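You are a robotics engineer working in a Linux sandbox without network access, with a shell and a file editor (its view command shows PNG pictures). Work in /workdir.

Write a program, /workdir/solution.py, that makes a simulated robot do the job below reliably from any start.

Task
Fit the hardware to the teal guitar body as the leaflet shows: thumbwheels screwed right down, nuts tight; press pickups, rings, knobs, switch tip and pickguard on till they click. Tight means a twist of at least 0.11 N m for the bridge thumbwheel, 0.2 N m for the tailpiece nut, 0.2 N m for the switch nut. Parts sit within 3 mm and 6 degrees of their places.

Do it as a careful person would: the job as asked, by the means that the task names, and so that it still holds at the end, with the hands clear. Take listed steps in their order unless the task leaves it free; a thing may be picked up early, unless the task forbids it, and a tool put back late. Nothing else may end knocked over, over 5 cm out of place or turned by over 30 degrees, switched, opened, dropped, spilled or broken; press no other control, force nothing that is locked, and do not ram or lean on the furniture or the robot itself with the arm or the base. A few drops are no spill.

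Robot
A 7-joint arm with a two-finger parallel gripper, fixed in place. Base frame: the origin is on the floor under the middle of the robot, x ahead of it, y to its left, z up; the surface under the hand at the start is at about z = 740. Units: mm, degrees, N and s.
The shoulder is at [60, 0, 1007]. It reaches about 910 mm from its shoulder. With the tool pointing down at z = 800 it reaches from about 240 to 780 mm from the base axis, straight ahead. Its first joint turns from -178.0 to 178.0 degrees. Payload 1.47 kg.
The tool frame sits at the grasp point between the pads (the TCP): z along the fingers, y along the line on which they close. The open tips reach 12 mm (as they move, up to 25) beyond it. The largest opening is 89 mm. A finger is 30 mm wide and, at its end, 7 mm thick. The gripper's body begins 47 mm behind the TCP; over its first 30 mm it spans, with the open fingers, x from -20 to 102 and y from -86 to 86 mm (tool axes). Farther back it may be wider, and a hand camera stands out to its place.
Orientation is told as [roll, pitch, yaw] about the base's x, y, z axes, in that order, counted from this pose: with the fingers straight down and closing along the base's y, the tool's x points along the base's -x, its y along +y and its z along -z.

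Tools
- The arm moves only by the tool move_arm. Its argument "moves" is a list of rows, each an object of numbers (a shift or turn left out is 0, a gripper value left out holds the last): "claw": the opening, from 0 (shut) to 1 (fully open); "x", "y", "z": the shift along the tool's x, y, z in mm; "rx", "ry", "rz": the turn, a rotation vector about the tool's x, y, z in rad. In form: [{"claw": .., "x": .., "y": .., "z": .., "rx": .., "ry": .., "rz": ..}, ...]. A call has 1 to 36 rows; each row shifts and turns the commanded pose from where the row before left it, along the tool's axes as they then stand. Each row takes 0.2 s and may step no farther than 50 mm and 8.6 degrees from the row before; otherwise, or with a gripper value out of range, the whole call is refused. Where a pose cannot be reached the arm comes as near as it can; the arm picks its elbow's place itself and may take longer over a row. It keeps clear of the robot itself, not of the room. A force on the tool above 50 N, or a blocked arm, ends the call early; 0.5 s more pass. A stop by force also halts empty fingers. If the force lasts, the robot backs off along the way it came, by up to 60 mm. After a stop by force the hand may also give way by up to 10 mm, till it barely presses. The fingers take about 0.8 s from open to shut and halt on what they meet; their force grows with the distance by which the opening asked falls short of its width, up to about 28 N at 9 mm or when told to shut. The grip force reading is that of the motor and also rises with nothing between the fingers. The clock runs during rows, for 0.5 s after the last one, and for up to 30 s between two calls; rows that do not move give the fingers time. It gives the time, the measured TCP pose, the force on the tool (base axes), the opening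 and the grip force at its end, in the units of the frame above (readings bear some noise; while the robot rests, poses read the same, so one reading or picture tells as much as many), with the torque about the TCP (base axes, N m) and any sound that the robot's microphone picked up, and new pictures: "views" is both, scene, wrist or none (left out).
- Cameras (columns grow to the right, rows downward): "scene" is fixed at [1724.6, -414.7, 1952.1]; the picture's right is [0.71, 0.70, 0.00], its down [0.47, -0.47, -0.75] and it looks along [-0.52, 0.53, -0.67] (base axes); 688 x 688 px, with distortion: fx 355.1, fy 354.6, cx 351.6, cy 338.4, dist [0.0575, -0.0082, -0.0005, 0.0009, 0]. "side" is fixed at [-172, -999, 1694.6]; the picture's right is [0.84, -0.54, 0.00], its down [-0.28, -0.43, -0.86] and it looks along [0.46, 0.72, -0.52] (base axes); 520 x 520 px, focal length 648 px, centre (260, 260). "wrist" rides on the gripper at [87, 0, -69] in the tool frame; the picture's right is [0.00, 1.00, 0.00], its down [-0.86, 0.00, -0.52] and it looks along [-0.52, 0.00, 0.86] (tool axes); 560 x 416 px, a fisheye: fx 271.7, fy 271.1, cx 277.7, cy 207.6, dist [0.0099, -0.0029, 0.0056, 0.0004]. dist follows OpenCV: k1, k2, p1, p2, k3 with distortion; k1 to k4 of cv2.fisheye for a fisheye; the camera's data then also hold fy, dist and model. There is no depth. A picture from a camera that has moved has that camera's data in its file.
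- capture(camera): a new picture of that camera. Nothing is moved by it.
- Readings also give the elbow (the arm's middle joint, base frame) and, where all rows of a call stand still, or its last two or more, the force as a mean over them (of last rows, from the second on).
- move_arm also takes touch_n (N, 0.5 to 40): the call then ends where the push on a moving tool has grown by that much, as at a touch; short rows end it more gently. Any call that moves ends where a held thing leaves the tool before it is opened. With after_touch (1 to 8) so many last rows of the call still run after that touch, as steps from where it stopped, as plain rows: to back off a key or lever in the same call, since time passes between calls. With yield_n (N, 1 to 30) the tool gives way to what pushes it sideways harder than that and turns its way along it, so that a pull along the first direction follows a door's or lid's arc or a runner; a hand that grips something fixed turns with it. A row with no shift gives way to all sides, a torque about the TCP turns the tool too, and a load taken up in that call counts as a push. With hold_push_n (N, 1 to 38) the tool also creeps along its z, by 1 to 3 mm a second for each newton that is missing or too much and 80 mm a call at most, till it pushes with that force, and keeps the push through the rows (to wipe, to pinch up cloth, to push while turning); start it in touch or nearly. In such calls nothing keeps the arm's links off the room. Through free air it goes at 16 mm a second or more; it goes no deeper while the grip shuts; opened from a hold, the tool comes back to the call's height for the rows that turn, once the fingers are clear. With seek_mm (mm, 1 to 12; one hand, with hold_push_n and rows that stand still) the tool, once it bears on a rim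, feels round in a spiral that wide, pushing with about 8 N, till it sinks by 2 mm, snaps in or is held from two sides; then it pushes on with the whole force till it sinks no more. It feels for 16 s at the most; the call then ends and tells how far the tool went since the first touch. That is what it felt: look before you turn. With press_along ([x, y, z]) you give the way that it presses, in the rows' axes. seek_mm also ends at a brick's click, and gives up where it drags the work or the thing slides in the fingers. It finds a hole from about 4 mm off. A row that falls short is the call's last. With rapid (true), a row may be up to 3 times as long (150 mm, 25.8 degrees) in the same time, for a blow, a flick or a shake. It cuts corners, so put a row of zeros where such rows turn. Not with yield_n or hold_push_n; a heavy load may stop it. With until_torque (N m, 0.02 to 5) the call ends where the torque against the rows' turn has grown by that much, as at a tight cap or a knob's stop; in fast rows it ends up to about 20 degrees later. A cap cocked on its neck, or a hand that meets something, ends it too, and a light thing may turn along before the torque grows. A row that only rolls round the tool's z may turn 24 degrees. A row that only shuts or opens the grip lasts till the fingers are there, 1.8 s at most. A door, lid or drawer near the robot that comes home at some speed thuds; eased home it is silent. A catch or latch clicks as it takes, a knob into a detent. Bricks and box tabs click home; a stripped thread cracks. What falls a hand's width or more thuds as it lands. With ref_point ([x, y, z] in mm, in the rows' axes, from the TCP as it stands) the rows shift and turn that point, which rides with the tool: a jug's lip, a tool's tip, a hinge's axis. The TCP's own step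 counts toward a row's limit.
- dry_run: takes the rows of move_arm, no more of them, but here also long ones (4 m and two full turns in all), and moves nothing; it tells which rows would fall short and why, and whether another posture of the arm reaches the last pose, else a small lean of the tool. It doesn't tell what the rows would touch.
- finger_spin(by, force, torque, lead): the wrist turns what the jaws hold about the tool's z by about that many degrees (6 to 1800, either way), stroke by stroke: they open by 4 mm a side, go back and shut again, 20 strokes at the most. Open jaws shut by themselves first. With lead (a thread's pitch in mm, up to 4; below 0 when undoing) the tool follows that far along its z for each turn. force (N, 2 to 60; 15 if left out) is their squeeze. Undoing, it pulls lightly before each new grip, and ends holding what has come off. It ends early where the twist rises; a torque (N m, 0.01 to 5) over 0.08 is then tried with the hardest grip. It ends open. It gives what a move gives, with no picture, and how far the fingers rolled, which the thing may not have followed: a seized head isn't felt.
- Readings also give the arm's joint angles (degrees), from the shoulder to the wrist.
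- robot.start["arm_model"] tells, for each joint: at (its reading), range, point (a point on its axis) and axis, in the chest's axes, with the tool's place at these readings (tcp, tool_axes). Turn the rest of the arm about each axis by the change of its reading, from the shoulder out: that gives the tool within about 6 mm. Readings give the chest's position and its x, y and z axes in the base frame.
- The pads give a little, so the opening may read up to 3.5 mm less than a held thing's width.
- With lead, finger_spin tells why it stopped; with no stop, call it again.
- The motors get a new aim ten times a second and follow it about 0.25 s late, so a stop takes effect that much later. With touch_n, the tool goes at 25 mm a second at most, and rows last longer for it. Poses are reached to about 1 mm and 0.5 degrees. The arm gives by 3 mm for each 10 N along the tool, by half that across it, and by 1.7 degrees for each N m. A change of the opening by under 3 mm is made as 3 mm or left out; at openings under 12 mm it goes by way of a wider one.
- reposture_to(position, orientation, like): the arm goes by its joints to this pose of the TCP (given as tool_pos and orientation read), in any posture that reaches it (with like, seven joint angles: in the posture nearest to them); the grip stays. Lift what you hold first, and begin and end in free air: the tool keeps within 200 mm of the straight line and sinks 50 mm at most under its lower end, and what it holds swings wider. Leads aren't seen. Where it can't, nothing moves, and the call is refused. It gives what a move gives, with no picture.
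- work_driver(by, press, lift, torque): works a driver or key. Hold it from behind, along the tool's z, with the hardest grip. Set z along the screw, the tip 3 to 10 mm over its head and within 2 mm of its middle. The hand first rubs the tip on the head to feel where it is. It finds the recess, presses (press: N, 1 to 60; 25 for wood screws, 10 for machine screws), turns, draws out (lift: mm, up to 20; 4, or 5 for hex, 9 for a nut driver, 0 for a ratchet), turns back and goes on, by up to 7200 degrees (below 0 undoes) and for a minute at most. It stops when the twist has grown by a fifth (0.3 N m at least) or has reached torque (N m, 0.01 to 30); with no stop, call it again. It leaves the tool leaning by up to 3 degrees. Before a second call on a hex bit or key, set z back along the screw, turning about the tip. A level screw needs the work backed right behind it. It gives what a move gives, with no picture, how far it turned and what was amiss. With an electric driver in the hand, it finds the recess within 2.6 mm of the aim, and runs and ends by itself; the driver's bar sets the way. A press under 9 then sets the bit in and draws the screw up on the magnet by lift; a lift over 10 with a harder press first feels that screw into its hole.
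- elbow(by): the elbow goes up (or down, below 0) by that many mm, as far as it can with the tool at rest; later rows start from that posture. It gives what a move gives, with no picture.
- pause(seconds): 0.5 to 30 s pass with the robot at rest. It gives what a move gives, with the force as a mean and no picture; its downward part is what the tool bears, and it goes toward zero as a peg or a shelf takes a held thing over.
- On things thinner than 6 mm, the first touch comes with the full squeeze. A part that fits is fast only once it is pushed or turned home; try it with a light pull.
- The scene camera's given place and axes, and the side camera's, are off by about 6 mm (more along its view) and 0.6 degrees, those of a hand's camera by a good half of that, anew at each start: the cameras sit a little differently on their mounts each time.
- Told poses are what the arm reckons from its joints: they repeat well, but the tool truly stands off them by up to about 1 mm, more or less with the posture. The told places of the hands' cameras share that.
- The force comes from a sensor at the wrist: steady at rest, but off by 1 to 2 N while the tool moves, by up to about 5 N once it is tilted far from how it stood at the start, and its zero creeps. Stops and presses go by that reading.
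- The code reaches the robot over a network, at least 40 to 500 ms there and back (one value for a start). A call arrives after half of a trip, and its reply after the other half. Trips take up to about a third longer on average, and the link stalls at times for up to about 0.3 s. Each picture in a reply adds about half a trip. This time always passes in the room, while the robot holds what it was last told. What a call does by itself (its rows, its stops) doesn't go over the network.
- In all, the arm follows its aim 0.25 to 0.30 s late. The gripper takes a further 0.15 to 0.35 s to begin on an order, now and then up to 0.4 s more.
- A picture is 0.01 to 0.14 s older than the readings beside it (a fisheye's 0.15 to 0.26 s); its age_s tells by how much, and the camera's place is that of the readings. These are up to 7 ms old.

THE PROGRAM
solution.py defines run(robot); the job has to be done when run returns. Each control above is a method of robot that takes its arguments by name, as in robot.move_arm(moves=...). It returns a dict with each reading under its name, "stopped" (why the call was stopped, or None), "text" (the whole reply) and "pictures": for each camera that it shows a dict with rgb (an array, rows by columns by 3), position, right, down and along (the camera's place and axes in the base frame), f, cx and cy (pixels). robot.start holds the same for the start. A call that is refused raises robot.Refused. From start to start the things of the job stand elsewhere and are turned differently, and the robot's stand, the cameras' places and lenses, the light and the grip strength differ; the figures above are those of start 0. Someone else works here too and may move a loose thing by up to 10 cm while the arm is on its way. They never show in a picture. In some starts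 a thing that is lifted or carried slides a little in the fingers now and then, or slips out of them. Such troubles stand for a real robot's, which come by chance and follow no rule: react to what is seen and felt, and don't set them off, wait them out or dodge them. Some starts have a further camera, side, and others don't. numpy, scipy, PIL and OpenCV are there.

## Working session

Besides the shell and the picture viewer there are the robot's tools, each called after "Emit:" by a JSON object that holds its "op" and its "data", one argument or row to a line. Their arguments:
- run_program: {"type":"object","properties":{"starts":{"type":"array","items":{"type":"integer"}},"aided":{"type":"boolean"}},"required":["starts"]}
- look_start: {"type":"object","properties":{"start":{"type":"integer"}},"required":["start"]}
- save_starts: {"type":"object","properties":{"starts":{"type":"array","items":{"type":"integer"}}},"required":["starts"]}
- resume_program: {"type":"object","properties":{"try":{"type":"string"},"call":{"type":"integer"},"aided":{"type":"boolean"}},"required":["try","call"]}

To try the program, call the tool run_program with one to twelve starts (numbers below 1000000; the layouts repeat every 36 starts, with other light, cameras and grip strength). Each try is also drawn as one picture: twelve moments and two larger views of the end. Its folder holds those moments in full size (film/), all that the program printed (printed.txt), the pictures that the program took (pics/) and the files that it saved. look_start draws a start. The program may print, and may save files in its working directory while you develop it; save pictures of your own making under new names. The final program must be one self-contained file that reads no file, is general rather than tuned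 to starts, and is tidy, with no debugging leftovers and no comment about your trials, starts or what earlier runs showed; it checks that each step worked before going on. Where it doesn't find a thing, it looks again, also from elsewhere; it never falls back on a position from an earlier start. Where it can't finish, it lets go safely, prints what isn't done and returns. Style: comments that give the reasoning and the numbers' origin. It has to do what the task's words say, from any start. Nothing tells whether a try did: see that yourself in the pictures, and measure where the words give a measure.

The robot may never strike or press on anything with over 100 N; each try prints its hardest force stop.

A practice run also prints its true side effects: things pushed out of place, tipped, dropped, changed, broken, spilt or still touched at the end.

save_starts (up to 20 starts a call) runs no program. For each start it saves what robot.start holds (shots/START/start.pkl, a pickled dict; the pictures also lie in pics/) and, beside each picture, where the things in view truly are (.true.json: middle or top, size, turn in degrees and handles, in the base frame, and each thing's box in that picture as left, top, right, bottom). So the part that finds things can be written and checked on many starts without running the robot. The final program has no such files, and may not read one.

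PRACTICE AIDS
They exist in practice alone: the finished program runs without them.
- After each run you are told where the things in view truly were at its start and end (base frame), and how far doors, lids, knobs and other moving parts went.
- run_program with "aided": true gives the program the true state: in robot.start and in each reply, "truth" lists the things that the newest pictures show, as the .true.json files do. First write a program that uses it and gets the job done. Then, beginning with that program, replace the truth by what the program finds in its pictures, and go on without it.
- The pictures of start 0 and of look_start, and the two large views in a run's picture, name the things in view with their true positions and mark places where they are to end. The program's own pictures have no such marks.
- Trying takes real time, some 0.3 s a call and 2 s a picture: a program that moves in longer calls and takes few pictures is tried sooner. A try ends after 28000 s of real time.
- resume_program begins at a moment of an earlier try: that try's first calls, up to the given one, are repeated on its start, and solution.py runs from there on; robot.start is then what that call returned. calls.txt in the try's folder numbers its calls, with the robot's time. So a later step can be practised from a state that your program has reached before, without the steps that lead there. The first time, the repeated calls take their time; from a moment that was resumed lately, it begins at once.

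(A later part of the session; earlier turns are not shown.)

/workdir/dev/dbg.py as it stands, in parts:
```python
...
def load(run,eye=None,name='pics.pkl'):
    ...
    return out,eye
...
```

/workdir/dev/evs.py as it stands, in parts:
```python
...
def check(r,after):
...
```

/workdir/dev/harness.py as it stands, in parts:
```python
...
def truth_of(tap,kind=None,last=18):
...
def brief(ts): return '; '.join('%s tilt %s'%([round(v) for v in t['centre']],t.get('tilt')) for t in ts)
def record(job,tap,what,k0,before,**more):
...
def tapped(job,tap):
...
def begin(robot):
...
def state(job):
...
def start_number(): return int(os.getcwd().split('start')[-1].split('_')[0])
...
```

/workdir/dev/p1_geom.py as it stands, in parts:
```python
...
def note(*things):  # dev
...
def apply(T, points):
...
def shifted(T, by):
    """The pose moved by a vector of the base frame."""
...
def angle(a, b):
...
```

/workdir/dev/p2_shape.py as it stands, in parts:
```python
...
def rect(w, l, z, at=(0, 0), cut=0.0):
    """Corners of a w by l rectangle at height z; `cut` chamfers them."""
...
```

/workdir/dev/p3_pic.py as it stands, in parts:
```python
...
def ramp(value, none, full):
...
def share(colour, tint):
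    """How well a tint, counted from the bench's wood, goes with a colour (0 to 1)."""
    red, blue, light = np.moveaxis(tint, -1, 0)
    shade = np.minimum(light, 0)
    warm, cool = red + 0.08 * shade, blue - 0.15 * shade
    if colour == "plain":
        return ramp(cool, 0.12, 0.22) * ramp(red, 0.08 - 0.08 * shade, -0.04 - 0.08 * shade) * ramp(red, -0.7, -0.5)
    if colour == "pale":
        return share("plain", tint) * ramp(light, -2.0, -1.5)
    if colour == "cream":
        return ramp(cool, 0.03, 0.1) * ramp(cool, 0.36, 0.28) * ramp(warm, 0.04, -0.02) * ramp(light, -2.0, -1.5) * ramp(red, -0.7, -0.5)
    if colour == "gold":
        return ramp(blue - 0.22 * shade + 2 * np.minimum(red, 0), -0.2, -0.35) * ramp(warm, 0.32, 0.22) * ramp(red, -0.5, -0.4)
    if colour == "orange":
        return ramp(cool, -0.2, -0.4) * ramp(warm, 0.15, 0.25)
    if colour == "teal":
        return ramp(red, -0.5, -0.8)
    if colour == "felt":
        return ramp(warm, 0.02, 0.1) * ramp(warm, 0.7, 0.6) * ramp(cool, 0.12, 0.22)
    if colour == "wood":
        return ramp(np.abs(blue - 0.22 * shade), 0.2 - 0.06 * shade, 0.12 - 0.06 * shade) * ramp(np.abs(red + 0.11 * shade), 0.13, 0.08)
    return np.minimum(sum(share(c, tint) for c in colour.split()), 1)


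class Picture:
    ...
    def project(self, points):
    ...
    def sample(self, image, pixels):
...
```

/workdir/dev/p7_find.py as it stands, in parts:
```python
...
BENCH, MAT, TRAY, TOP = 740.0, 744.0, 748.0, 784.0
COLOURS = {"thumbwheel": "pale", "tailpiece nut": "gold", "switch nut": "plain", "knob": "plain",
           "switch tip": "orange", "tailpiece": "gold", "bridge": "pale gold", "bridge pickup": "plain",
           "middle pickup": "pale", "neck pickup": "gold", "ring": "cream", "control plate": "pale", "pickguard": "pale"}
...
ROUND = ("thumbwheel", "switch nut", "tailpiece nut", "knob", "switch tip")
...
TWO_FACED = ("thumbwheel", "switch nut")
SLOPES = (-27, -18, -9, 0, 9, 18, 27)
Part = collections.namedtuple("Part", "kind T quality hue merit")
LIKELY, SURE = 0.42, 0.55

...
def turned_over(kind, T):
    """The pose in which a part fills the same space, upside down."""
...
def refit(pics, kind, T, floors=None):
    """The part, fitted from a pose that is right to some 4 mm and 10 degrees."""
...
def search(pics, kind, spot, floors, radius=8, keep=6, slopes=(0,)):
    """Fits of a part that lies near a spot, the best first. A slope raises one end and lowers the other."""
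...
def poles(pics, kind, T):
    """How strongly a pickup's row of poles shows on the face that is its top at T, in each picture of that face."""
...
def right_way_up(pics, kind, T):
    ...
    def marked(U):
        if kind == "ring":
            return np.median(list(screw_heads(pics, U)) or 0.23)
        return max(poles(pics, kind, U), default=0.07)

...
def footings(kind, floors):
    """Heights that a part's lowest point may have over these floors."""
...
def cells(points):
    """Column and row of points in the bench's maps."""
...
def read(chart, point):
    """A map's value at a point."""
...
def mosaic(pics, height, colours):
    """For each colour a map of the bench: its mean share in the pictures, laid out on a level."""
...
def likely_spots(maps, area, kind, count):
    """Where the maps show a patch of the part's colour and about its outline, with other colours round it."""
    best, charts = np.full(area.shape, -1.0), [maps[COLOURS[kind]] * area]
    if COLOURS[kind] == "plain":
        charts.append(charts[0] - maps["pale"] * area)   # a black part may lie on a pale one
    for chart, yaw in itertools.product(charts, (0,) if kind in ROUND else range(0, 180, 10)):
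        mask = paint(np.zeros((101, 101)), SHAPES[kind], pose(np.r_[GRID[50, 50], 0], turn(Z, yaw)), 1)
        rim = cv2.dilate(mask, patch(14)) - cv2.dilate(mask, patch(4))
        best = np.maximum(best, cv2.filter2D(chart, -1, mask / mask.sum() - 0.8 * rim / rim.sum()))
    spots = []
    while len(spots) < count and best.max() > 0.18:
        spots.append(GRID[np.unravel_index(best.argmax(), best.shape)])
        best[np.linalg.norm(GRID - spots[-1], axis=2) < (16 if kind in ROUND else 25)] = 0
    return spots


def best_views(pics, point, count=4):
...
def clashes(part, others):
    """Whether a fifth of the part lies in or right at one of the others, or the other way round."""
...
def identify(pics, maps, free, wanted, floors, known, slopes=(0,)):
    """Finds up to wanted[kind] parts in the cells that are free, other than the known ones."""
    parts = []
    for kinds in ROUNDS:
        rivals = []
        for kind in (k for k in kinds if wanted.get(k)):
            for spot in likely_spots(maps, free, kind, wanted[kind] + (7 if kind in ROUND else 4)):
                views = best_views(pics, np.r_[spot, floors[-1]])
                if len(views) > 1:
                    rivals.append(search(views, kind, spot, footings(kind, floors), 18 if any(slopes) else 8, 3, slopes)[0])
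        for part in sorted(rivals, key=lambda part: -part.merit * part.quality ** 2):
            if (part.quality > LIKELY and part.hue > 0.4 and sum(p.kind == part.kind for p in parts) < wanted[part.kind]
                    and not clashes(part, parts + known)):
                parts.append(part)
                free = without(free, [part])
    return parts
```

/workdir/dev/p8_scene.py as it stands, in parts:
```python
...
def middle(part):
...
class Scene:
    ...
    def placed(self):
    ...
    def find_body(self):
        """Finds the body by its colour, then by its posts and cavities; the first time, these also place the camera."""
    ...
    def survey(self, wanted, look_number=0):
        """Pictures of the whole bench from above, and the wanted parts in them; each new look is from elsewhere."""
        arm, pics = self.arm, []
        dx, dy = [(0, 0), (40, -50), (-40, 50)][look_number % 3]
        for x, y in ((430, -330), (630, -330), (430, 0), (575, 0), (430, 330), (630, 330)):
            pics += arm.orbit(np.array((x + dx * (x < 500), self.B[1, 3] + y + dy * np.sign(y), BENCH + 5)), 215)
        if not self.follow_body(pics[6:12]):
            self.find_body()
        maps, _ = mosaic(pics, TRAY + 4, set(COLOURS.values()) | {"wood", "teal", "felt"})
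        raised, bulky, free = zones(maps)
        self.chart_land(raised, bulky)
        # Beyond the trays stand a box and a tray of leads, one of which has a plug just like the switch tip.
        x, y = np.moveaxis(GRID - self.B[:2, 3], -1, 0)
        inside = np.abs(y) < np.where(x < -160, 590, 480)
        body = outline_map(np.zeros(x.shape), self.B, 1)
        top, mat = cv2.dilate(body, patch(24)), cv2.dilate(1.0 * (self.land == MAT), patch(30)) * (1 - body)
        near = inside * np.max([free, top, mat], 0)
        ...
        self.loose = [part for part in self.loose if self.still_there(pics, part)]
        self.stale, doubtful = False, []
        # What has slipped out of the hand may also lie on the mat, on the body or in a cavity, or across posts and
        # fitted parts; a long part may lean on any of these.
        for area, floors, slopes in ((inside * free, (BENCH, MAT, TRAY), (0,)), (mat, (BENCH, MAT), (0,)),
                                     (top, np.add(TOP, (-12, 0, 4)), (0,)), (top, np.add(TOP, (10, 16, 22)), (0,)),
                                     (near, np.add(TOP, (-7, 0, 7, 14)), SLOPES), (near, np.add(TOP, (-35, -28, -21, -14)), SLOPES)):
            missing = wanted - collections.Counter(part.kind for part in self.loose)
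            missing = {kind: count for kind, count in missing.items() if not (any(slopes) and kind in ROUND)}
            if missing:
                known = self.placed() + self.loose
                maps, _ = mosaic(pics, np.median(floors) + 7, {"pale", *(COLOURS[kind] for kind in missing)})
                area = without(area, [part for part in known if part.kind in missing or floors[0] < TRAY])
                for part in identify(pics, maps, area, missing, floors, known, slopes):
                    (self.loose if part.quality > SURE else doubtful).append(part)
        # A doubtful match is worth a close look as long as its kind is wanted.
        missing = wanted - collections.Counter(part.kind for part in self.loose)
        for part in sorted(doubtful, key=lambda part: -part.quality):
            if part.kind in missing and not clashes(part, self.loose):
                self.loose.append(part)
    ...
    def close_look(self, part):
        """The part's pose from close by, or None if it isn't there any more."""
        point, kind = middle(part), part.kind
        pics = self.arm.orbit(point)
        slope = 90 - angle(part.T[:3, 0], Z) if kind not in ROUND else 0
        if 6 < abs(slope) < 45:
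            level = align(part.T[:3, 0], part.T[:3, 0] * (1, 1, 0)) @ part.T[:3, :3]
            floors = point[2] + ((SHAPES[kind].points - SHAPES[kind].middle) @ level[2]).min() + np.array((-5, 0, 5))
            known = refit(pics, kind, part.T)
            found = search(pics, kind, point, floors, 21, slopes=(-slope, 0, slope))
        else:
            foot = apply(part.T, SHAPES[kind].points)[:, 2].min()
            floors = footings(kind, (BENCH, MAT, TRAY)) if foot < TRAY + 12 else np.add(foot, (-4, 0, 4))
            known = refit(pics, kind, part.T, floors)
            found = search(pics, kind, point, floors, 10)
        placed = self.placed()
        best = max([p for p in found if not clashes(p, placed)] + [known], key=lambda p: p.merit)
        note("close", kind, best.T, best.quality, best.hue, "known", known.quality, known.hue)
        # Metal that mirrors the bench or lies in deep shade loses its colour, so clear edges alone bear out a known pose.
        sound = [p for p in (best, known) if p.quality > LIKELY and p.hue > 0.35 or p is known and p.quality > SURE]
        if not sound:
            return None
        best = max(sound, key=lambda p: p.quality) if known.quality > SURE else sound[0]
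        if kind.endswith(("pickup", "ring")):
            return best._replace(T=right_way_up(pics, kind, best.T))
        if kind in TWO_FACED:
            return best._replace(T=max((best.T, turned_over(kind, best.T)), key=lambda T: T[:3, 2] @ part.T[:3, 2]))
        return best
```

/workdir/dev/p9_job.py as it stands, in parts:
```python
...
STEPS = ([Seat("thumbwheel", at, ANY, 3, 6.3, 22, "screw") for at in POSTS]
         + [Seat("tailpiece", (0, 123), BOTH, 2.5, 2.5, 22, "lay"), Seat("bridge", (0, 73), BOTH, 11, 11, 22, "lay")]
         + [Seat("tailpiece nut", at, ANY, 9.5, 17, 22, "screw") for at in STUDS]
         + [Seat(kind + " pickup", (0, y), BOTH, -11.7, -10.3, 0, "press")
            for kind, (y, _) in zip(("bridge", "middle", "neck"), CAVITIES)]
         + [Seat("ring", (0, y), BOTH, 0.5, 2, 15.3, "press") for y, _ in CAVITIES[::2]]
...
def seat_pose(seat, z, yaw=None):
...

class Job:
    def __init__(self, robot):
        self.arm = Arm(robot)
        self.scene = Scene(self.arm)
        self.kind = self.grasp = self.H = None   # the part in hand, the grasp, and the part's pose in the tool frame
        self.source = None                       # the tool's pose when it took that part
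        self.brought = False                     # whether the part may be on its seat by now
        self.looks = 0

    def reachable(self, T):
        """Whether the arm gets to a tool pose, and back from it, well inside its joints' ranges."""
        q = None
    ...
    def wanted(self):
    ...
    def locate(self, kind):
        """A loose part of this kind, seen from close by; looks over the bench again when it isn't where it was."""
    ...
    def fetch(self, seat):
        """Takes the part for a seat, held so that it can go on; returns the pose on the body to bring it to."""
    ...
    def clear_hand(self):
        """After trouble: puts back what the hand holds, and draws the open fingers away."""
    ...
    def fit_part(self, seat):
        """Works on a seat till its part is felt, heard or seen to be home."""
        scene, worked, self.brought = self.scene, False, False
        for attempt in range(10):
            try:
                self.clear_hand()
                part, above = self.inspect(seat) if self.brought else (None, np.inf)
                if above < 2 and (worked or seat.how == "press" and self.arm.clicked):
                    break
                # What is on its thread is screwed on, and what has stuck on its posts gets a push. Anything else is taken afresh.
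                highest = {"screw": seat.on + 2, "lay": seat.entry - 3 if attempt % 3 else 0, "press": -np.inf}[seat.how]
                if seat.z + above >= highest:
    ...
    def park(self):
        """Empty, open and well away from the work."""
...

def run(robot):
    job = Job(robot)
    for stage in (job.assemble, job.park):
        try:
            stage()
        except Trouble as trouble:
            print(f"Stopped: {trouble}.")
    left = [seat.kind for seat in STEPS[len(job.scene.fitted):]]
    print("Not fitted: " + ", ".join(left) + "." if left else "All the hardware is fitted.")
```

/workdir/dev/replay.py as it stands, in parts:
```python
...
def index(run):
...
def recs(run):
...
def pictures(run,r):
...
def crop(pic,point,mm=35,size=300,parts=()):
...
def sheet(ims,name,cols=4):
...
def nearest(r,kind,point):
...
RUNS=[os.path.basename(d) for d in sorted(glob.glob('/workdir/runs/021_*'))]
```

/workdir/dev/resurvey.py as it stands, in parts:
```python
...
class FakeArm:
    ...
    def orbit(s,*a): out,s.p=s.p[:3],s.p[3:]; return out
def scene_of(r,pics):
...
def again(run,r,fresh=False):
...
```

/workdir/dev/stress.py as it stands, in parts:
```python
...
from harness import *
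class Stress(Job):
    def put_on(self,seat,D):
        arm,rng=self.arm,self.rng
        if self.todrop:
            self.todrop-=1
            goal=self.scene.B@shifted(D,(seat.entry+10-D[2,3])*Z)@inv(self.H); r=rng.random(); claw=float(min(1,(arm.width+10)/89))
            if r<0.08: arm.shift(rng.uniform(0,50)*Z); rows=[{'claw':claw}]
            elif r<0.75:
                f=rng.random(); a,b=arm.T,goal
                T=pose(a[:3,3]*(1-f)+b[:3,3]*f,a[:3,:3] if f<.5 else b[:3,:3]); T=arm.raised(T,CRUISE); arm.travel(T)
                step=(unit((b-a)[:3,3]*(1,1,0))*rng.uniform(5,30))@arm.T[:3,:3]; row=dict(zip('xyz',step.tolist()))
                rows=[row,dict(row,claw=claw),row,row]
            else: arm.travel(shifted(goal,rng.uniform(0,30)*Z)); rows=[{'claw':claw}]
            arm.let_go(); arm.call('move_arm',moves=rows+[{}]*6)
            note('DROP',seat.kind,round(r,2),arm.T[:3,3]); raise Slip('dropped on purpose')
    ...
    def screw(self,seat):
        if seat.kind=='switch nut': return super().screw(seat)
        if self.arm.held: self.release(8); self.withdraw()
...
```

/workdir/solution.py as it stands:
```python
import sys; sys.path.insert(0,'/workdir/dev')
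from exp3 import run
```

```bash
cd /workdir/dev; cat > /tmp/a.py <<'E'
from resurvey import *
import p7_find
run='021_start476'; r=[r for r in recs(run) if r['what']=='survey' and r['n']==2751][0]
old=p7_find.likely_spots; olds=p7_find.search
def ls(*a):
    s=old(*a); print('spots',[tuple(x.astype(int).tolist()) for x in s]); return s
def se(v,k,spot,*a):
    f=olds(v,k,spot,*a)
    if np.linalg.norm(spot-(555,92))<20: print('  ',spot,a[0],middle(f[0]).round(),f[0].quality,f[0].hue)
    return f
p7_find.likely_spots=ls; p7_find.search=se
sc,t=again(run,r); print([(k,apply(sc.B@D,(0,0,0)).round().tolist()) for k,D in sc.fitted if k in('knob','bridge','thumbwheel')])
E
python - < /tmp/a.py
```

```text
spots [(770, -466), (754, -466)]
spots [(860, -174), (834, -172), (876, -174), (892, -170), (554, 226)]
spots [(522, -6), (590, -22), (746, 108), (608, -20), (744, 92), (744, 124), (642, -20), (624, -20)]
spots [(736, -112), (738, 140), (734, -96), (736, 54), (732, -80), (734, 38), (738, 70), (634, -20)]
[('thumbwheel', [576.0, 84.0, 791.0]), ('bridge', [613.0, 85.0, 798.0]), ('knob', [517.0, 126.0, 791.0]), ('knob', [519.0, 86.0, 791.0])]
```

```bash
cd /workdir/dev; python - <<'E'
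def sub(f,a,b):
    s=open(f).read(); assert s.count(a)==1,(f,a[:60],s.count(a)); open(f,'w').write(s.replace(a,b))
sub('p7_find.py','''            for spot in likely_spots(maps, free, kind, wanted[kind] + (7 if kind in ROUND else 4)):''','''            # Small parts are the easier mimicked by shadows; when little else is wanted there is time for more spots.
            spare = 4 if kind not in ROUND else 7 if len(wanted) > 2 else 22
            for spot in likely_spots(maps, free, kind, wanted[kind] + spare):''')
E
cat > /tmp/b.py <<'E'
from resurvey import *
# first surveys afresh, and close looks again
part=int(sys.argv[1])
for run in RUNS[part::2]:
    r=[r for r in recs(run) if r['what']=='survey'][0]
    sc,t=again(run,r,True); m,g,l=check(r,dict(B=sc.B,loose=sc.loose,fitted=[])); print(run,'%.0fs'%t,len(sc.loose),m,g,l,'doubtful',[(p.kind,round(float(p.quality),2)) for p in sc.loose if p.quality<=SURE],flush=True)
E
(python resurvey.py 476:2751 > /tmp/o1; python - 0 < /tmp/b.py >> /tmp/o1 2>&1 &
python - 1 < /tmp/b.py > /tmp/o2 2>&1; wait); cat /tmp/o1 /tmp/o2 | sed 's/, /,/g' | cut -c1-260
```

```text
476:2751 knob 24s truth [517,126,800] tilt 0; [555,92,798] tilt 90 ||
021_start468 39s 18 [] [] {} doubtful []
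021_start470 113s 18 [] [] {} doubtful [('knob',0.52),('switch nut',0.52),('knob',0.52),('middle pickup',0.5)]
021_start473 37s 18 [] [] {} doubtful []
021_start476 119s 18 [] [] {} doubtful [('knob',0.52),('middle pickup',0.5)]
021_start478 96s 18 [] [] {} doubtful [('knob',0.54),('middle pickup',0.51)]
021_start497 45s 18 [] [] {} doubtful []
021_start469 39s 18 [] [] {} doubtful []
021_start471 41s 18 [] [] {} doubtful []
021_start475 66s 19 [] [] {} doubtful [('knob',0.51),('knob',0.42)]
021_start477 38s 18 [] [] {} doubtful []
021_start488 76s 18 [] [] {} doubtful [('switch tip',0.55),('neck pickup',0.54)]
021_start501 41s 18 [] [] {} doubtful []
```

```bash
cd /workdir/dev; sed -i 's/^LIKELY, SURE = 0.42, 0.55/LIKELY, SURE = 0.42, 0.5/' p7_find.py; cat > /tmp/a.py <<'E'
from resurvey import *
run='021_start476'; r=[r for r in recs(run) if r['what']=='survey' and r['n']==2751][0]; pics=pictures(run,r); p=np.array((555,92,798.))
ims=[]
for h in (791,807):
    m,_=mosaic(pics,h,{'plain','pale'}); c=np.round(cells(p)).astype(int)
    for ch in (m['plain'],m['plain']-m['pale']):
        print(h,read(ch,p)); ch=ch[c[1]-60:c[1]+60,c[0]-60:c[0]+60]; ims.append(cv2.resize(cv2.cvtColor((np.clip(ch,0,1)*255).astype(np.uint8),cv2.COLOR_GRAY2BGR),(240,240)))
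for v in best_views(pics,p): print(v.sample(v.tint,v.project(p[None]+rect(8,8,0))).mean(0))
sheet(ims,'k',4)
E
python - < /tmp/a.py
```

```text
791 1.0
791 0.44647735
807 1.0
807 0.13009626
[ 0.1   0.09 -1.59]
[-0.13  0.3  -0.7 ]
[-0.03  0.17 -2.1 ]
[-0.07  0.21 -1.68]
```

View /workdir/v/k.png

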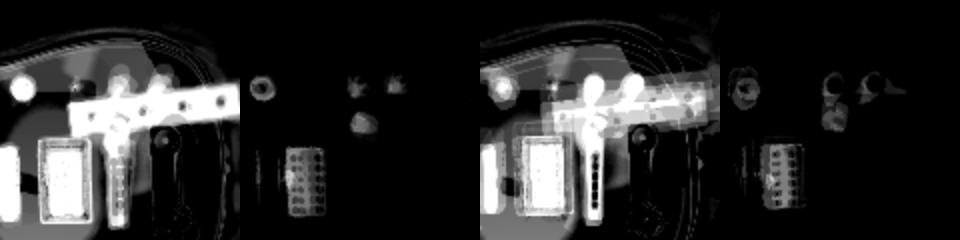

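```bash
cd /workdir/dev; python - <<'E'
def sub(f,a,b):
    s=open(f).read(); assert s.count(a)==1,(f,a[:60],s.count(a)); open(f,'w').write(s.replace(a,b))
sub('p3_pic.py','''    if colour == "cream":''','''    if colour == "dark":
        return share("plain", tint) * ramp(light, -0.6, -1.4)
    if colour == "cream":''')
sub('p7_find.py','charts.append(charts[0] - maps["pale"] * area)','charts.append(maps["dark"] * area)')
sub('p8_scene.py','{"pale", *(COLOURS','{"dark", *(COLOURS')
sub('p8_scene.py','| {"wood", "teal", "felt"})','| {"dark", "wood", "teal", "felt"})')
E
cat > build.py <<'E'
"joins p1..p9 into one file"
import re,glob,sys
out=[]
for f in sorted(glob.glob('/workdir/dev/p[0-9]_*.py')):
    lines=[l for l in open(f).read().split('\n') if not re.match(r'from p\d_\w+ import \*',l) and not l.rstrip().endswith('# dev') and not re.match(r'\s*note\(',l)]
    out.append('\n'.join(lines).strip('\n'))
s=re.sub(r'\n{4,}','\n\n\n','\n\n\n'.join(out))+'\n'
compile(s,'solution.py','exec'); open(sys.argv[1] if len(sys.argv)>1 else '/workdir/solution.py','w').write(s); print(s.count('\n'),'lines; longest',max(map(len,s.split('\n'))))
E
python build.py /tmp/sol.py; python -m pyflakes /tmp/sol.py 2>&1 | head; 
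cat > /tmp/b.py <<'E'
from resurvey import *
# close looks again: agreement with the truth
part=int(sys.argv[1]); n=0; t0=time.time()
for run in RUNS[part::2]:
    rs=[r for r in recs(run) if r['what']=='close']; last=None
    for i,r in enumerate(rs):
        P0=Part(*r['part']); t=nearest(r,P0.kind,middle(P0)); d0=np.linalg.norm(t['centre']-middle(P0)) if t else 999
        steep=P0.kind not in ROUND and abs(P0.T[2,0])>0.1
        key=(P0.kind,tuple((middle(P0)/10).round()))
        if key==last or not (steep or not r['result'] or r['result'][2]<0.47 or (P0.kind=='ring' and t and t['tilt']>20) or i%25==0): continue
        last=key; sc=scene_of(r,pictures(run,r)); P=sc.close_look(P0); n+=1
        t=nearest(r,P0.kind,middle(P or P0)); d=np.linalg.norm(t['centre']-middle(P or P0)) if t else 999
        ok=P and d<3 and (abs(t['tilt']-angle(P.T[:3,2],Z))<8 or P.kind in TWO_FACED)
        if not ok and (P and (P.quality<0.6 or d<30) and d<900 and P.kind!='switch tip' or not P and d<25): print(run[-3:],r['n'],P0.kind,'truth',t and brief([t]),'got',P and (middle(P).round().tolist(),round(angle(P.T[:3,2],Z)),round(float(P.quality),2)),flush=True)
print(n,time.time()-t0)
E
(python resurvey.py 476:2751 > /tmp/o1; python - 0 < /tmp/b.py >> /tmp/o1 2>&1 &
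python - 1 < /tmp/b.py > /tmp/o2 2>&1; wait); cat /tmp/o1 /tmp/o2 | sed 's/, /,/g' | cut -c1-260
```

```text
1763 lines; longest 159
python3.13: No module named pyflakes
476:2751 knob 15s truth [517,126,800] tilt 0; [555,92,798] tilt 90 || [556,91,799] t86 q0.63 h0.95;
473 669 bridge truth [402,-1,784] tilt 90 got ([805.0,56.0,788.0],104,0.44)
473 1336 bridge pickup truth [488,-210,756] tilt 176 got ([488.0,-211.0,756.0],4,0.63)
473 2689 neck pickup truth [664,-112,791] tilt 19 got None
497 1592 bridge truth [352,-4,784] tilt 90 got None
108 83.76244044303894
469 4689 control plate truth [578,136,778] tilt 19 got ([572.0,150.0,774.0],19,0.52)
469 4793 control plate truth [595,143,776] tilt 18 got ([588.0,158.0,773.0],18,0.53)
469 6447 knob truth [492,-15,800] tilt 0 got ([462.0,5.0,793.0],2,0.54)
475 581 tailpiece truth [688,147,778] tilt 25 got None
475 2362 knob truth [606,378,751] tilt 89 got ([686.0,-41.0,808.0],74,0.44)
475 2381 knob truth [606,378,751] tilt 89 got ([688.0,-45.0,809.0],70,0.46)
475 2661 knob truth [606,378,751] tilt 89 got ([596.0,35.0,793.0],176,0.43)
475 2857 knob truth [606,378,751] tilt 89 got ([596.0,35.0,794.0],177,0.42)
475 2906 knob truth [606,378,751] tilt 89 got ([595.0,35.0,794.0],180,0.43)
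475 2968 knob truth [606,378,751] tilt 89 got ([595.0,35.0,794.0],178,0.42)
475 3024 knob truth [606,378,751] tilt 89 got ([595.0,35.0,794.0],178,0.43)
475 3031 knob truth [606,378,751] tilt 89 got ([595.0,35.0,794.0],177,0.42)
475 3080 knob truth [606,378,751] tilt 89 got ([595.0,35.0,794.0],178,0.43)
475 3227 knob truth [606,378,751] tilt 89 got ([595.0,35.0,793.0],176,0.42)
475 3276 knob truth [606,378,751] tilt 89 got ([595.0,35.0,794.0],179,0.43)
477 1686 bridge truth [352,-125,784] tilt 90 got ([604.0,50.0,798.0],162,0.44)
488 1496 neck pickup truth [545,-296,770] tilt 0 got None
107 83.11825847625732
```

```bash
cd /workdir/dev; python - <<'E'
def sub(f,a,b):
    s=open(f).read(); assert s.count(a)==1,(f,a[:60],s.count(a)); open(f,'w').write(s.replace(a,b))
sub('p8_scene.py','if foot < TRAY + 12 else','if foot < TRAY + 4 else')
sub('p8_scene.py','''        placed = self.placed()
        best = max([p for p in found if not clashes(p, placed)] + [known], key=lambda p: p.merit)
''','''        placed = self.placed()
        best = max([p for p in found if not clashes(p, placed)] + [known], key=lambda p: p.merit)
        if clashes(best, placed):
            return None
''')
sub('p8_scene.py','''            missing = {kind: count for kind, count in missing.items() if not (any(slopes) and kind in ROUND)}
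''','')
sub('p7_find.py','''                    rivals.append(search(views, kind, spot, footings(kind, floors), 18 if any(slopes) else 8, 3, slopes)[0])''',
'''                    how = (18, 3, slopes) if any(slopes) and kind not in ROUND else (8, 3)
                    rivals.append(search(views, kind, spot, footings(kind, floors), *how)[0])''')
E
cat > /tmp/a.py <<'E'
from resurvey import *
NOTES.append(lambda *a: print(*map(fmt,a)))
ims=[]
for k,n in (('473',1336),('497',1592)):
    run='021_start'+k; r=[r for r in recs(run) if r['what']=='close' and r['n']==n][0]; pics=pictures(run,r); P0=Part(*r['part']); sc=scene_of(r,pics); P=sc.close_look(P0) or P0
    ims+=[crop(p,middle(P),60,300,[(P.kind,P.T)] if i==0 else []) for i,p in enumerate(pics)]
sheet(ims,'k',3)
E
python - < /tmp/a.py
```

```text
close bridge pickup (486.7 -210.5 769.7 178.5 -4.0 16.6) 0.63 0.88 known 0.38 0.85
marks 0.07 0.13
close bridge (345.8 -0.8 784.4 -30.7 88.8 -29.1) 0.31 0.17 known 0.31 0.17
```

View /workdir/v/k.png

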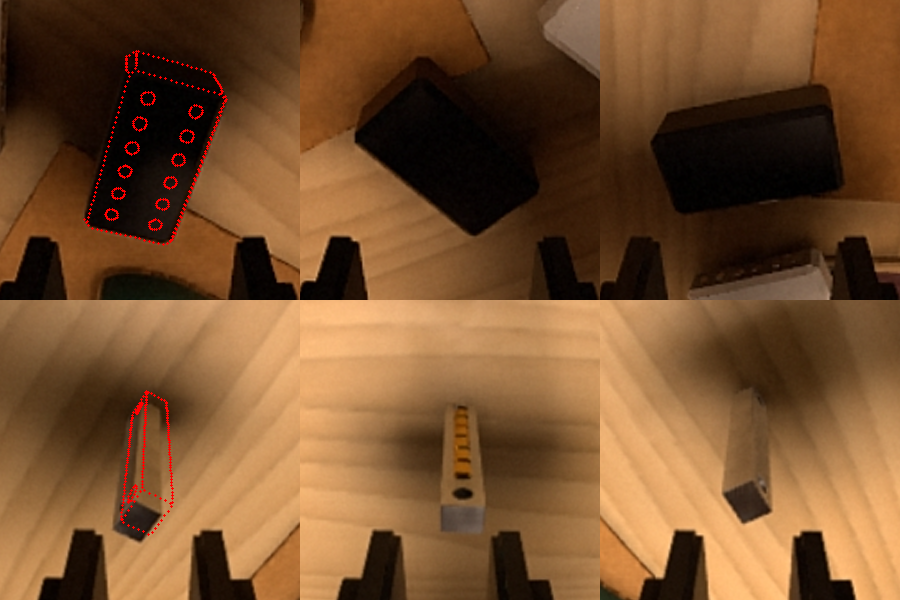

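```bash
cd /workdir/dev; cat > /tmp/a.py <<'E'
from replay import *
v=collections.defaultdict(list)
for run in RUNS:
    for r in recs(run):
        if r['what']!='close' or not r['result'] or not r['result'][0].endswith('pickup'): continue
        P=Part(*r['result']); t=nearest(r,P.kind,middle(P))
        if not t or np.linalg.norm(t['centre']-middle(P))>4: continue
        pics=pictures(run,r); T=P.T
        if abs(t['tilt']-90)>30:
            if (T[2,2]>0)!=(t['tilt']<90): T=turned_over(P.kind,T)
            tag='flat'
        else: tag='side'
        a,b=max(poles(pics,P.kind,T),default=None),max(poles(pics,P.kind,turned_over(P.kind,T)),default=None)
        if a is not None: v[P.kind,tag,'top'].append(a)
        if b is not None: v[P.kind,tag,'bare'].append(b)
for k in sorted(v): print(k,len(v[k]),np.percentile(v[k],[0,10,50,90,100]))
E
python - < /tmp/a.py
```

```text
('bridge pickup', 'flat', 'bare') 11 [0.05 0.08 0.14 0.17 0.2 ]
('bridge pickup', 'flat', 'top') 37 [1.71 1.86 1.96 2.17 2.32]
('bridge pickup', 'side', 'bare') 1 [0.02 0.02 0.02 0.02 0.02]
('bridge pickup', 'side', 'top') 1 [1.08 1.08 1.08 1.08 1.08]
('middle pickup', 'flat', 'bare') 1 [0.02 0.02 0.02 0.02 0.02]
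('middle pickup', 'flat', 'top') 20 [0.34 0.52 0.87 1.06 1.26]
('middle pickup', 'side', 'bare') 32 [0.01 0.01 0.03 0.06 0.11]
('middle pickup', 'side', 'top') 32 [0.04 0.08 0.17 0.39 0.68]
('neck pickup', 'flat', 'bare') 9 [0.02 0.02 0.02 0.03 0.04]
('neck pickup', 'flat', 'top') 35 [0.09 0.11 0.12 0.17 0.32]
('neck pickup', 'side', 'bare') 1 [0.02 0.02 0.02 0.02 0.02]
('neck pickup', 'side', 'top') 1 [0.26 0.26 0.26 0.26 0.26]
```

```bash
cd /workdir/dev; python - <<'E'
def sub(f,a,b):
    s=open(f).read(); assert s.count(a)==1,(f,a[:60],s.count(a)); open(f,'w').write(s.replace(a,b))
sub('p7_find.py','default=0.07)','default=0.5 if kind == "bridge pickup" else 0.07)')
sub('p7_find.py','SLOPES = (-27, -18, -9, 0, 9, 18, 27)','SLOPES = (-27, -18, -9, 0, 9, 18, 27, 90)')
s=open('p8_scene.py').read()
a=s.index('            known = refit(pics, kind, part.T)\n'); 
s=s.replace('''            known = refit(pics, kind, part.T)
''','').replace('''            known = refit(pics, kind, part.T, floors)
''','').replace('''        placed = self.placed()
        best = max([p''','''        known = max((refit(pics, kind, shifted(part.T, by)) for by in (0 * Z, *rect(7, 7, 0))), key=lambda p: p.quality)
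        placed = self.placed()
        best = max([p''')
open('p8_scene.py','w').write(s)
sub('p9_job.py','for attempt in range(10):','for attempt in range(self.attempts):')
sub('p9_job.py','''class Job:
''','''class Job:
    attempts = 12

''')
s=open('stress.py').read()
a=s.index('def run(')
s=s[:a]+'''class Over(BaseException): pass
def run(robot,plan,cap=2200,flip=()):
    "plan: list of (step index, drops)"
    tap,log=begin(robot); sys.stdout=log
    job=Stress(tap); job.tap=tap; job.rng=np.random.default_rng(start_number()); tapped(job,tap); sc=job.scene
    STEPS[3]=STEPS[3]._replace(z=14.3,on=14.3); fails=[]; locate=job.locate; t0=time.time()
    def capped(kind):
        job.kind=kind
        if tap.t>cap or time.time()-t0>2.2*cap: raise Over
        return locate(kind)
    job.locate=capped
    sc.find_body()
    try:
      for i,drops in plan:
        seat=STEPS[i]; note('=====',seat.kind,job); job.todrop=drops; job.attempts=12+drops
        try:
            if i in flip:
                p=job.locate(seat.kind); sc.loose[0]=p._replace(T=turned_over(p.kind,p.T)); note('FLIPPED')
            job.fit_part(seat)
            if seat.how=='screw' and not (job.spin and seat.kind=='switch nut'): sc.fitted[-1]=(seat.kind,seat_pose(seat,seat.on))
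        except Trouble as e:
            note('FAILED',seat.kind,e); fails.append(seat.kind)
            try:
                job.clear_hand()
                if sc.stale: sc.survey(job.wanted(),0)
                known=[middle(p) for p in sc.loose]+[apply(sc.B@D,SHAPES[k].middle) for k,D in sc.fitted]
                for t in truth_of(tap,seat.kind):
                    if t['centre'][2]>700 and (not known or cdist([t['centre']],known).min()>4):
                        k0=len(tap.shots); job.arm.orbit(np.array(t['centre'])); record(job,tap,'lost',k0,state(job),kind=seat.kind,at=t); note('lost at',brief([t]))
            except Trouble as e: note('no look',e)
        except Exception: traceback.print_exc(file=log); fails.append('CRASH '+seat.kind)
    except Over: note('OVER')
    try: job.park()
    except Trouble as e: note('park',e)
    note('END',fails)
'''
s=s.replace("class Stress(Job):\n","class Stress(Job):\n    spin=False\n").replace("if seat.kind=='switch nut': return","if self.spin and seat.kind=='switch nut': return")
open('stress.py','w').write(s)
E
cat > ../solution.py <<'E'
import sys; sys.path.insert(0,'/workdir/dev')
import stress
PLANS={540:[(2,12)],541:[(17,12)],542:[(11,0),(17,12)],543:[(11,12)],544:[(9,5),(10,5)],547:[(0,5),(1,5)],545:[(0,0),(1,0),(3,10)],
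 546:[(6,4),(7,4),(8,4)],548:[(11,0),(13,3),(14,3),(15,3)],549:[(11,0),(16,10)],550:[(2,0),(4,5),(5,5)],551:[(11,0),(12,10)]}
def run(robot):
    n=stress.start_number()
    stress.run(robot,PLANS[n],2000,flip={547:(0,),551:(12,)}.get(n,()))
E
cat > /tmp/a.py <<'E'
from resurvey import *
# smoke test of the planners on recorded states
class Dead(Exception): pass
def job_of(run,r):
    import pickle,glob
    class R: start=pickle.load(open(sorted(glob.glob('/workdir/shots/*/start.pkl'))[0],'rb'))
    job=Job(R); sc=job.scene; b=r['before']; sc.B,sc.fitted,sc.loose=b['B'],list(b['fitted']),[Part(*p) for p in b['loose']]
    st=pickle.load(open(sorted(glob.glob(f'/workdir/runs/{run}/state*.pkl'))[1],'rb')); sc.land=st['land'].astype(float)
    def die(*a,**k): raise Dead
    job.pick=die; job.arm.grip=die; job.arm.call=die
    return job
NOTES.append(lambda *a: print('   ',*map(fmt,a)))
for k,n in (('469',595),('475',2556),('473',5705),('478',1892),('475',4682),('468',4041),('469',1302),('468',130),('470',1343)):
    run='021_start'+k; r=min((r for r in recs(run) if r['what']=='close'),key=lambda r:abs(r['n']-n)); job=job_of(run,r); P=Part(*(r['result'] or r['part']))
    if P.kind=='ring' or n==130: P=P._replace(T=turned_over(P.kind,P.T) if P.T[2,2]>0 else P.T)
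    job.scene.loose.insert(0,P); job.locate=lambda kind:P; t=time.time(); print(k,n,P.kind,middle(P).round(),round(angle(P.T[:3,2],Z)))
    try: job.fetch([s for s in STEPS if s.kind==P.kind][0])
    except Dead: pass
    except Trouble as e: print('    TROUBLE',e)
    print('    %.0fs'%(time.time()-t))
E
python - < /tmp/a.py 2>&1 | cut -c1-200
```

```text
469 595 thumbwheel [591. -57. 776.] 6
    slide thumbwheel 6.30 (598.8 -52.9 804.3 180.0 0.0 -150.0) [12.1 7.0 -0.0] True
    6s
475 2556 knob [595.  34. 797.] 1
    plan knob 1.07 [7.7] 8 (586.0 36.0 815.3 180.0 5.0 169.6) (391.5 2.3 767.4 180.0 5.0 165.0)
    1s
473 5705 knob [535. 190. 751.] 166
    plan knob 4.65 [6.8] 4 (547.3 196.6 774.6 165.5 19.4 1.3) (402.7 255.8 764.3 180.0 -70.0 -96.6)
    9s
478 1892 tailpiece nut [663. 202. 748.] 180
    slide tailpiece nut 6.00
    slide tailpiece nut 2.20 (631.7 205.5 768.4 180.0 0.0 180.0) [112.0 -0.0 -0.0] False
    24s
475 4682 pickguard [ 506. -146.  750.] 172
    slide pickguard 13.60 (504.8 -145.9 780.0 180.0 0.0 180.0) [-28.0 0.0 0.0] True
    26s
468 4041 pickguard [ 671. -326.  754.] 18
    plan pickguard 4.35 [1.7] 4 (663.3 -314.8 781.6 -161.9 -4.7 -92.1) (532.3 -45.0 819.6 179.5 -5.0 -90.4)
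    1s
469 1302 tailpiece [ 314. -136.  748.] 178
    plan tailpiece 11.69 [10.5] 8 (319.4 -128.8 767.3 175.7 -59.7 -117.4) (354.0 25.0 793.1 180.0 50.0 -90.0)
    1s
468 130 thumbwheel [470. 372. 752.] 179
    plan thumbwheel 6.91 [1.8] 8 (453.6 380.0 772.7 -179.8 -69.3 -24.5) (352.0 74.6 769.7 180.0 20.0 90.0)
    26s
470 1343 ring [ 379. -165.  745.] 180
    plan ring 14.36 [5.5] 8 (341.0 -164.7 768.2 179.9 35.4 179.9) (369.3 -29.9 807.2 -180.0 -75.0 120.0)
    1s
```

```bash
cd /workdir; ls; cat solution.py; wc -l dev/*.py; ls tries 2>/dev/null | tail -20
```

```text
dev
old
pics
runs
shots
solution.py
start0
v
import sys; sys.path.insert(0,'/workdir/dev')
import stress
PLANS={540:[(2,12)],541:[(17,12)],542:[(11,0),(17,12)],543:[(11,12)],544:[(9,5),(10,5)],547:[(0,5),(1,5)],545:[(0,0),(1,0),(3,10)],
 546:[(6,4),(7,4),(8,4)],548:[(11,0),(13,3),(14,3),(15,3)],549:[(11,0),(16,10)],550:[(2,0),(4,5),(5,5)],551:[(11,0),(12,10)]}
def run(robot):
    n=stress.start_number()
    stress.run(robot,PLANS[n],2000,flip={547:(0,),551:(12,)}.get(n,()))
     8 dev/build.py
    35 dev/cam.py
    75 dev/core0.py
    68 dev/dbg.py
    32 dev/evs.py
    72 dev/exp2.py
    56 dev/exp3.py
    75 dev/harness.py
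    82 dev/lab.py
    28 dev/mock.py
    75 dev/p1_geom.py
   102 dev/p2_shape.py
   214 dev/p3_pic.py
    53 dev/p4_parts.py
   257 dev/p5_arm.py
    88 dev/p6_grasp.py
   274 dev/p7_find.py
   221 dev/p8_scene.py
   511 dev/p9_job.py
    43 dev/replay.py
    21 dev/resurvey.py
    62 dev/stress.py
    18 dev/sumlog.py
  2470 total
```

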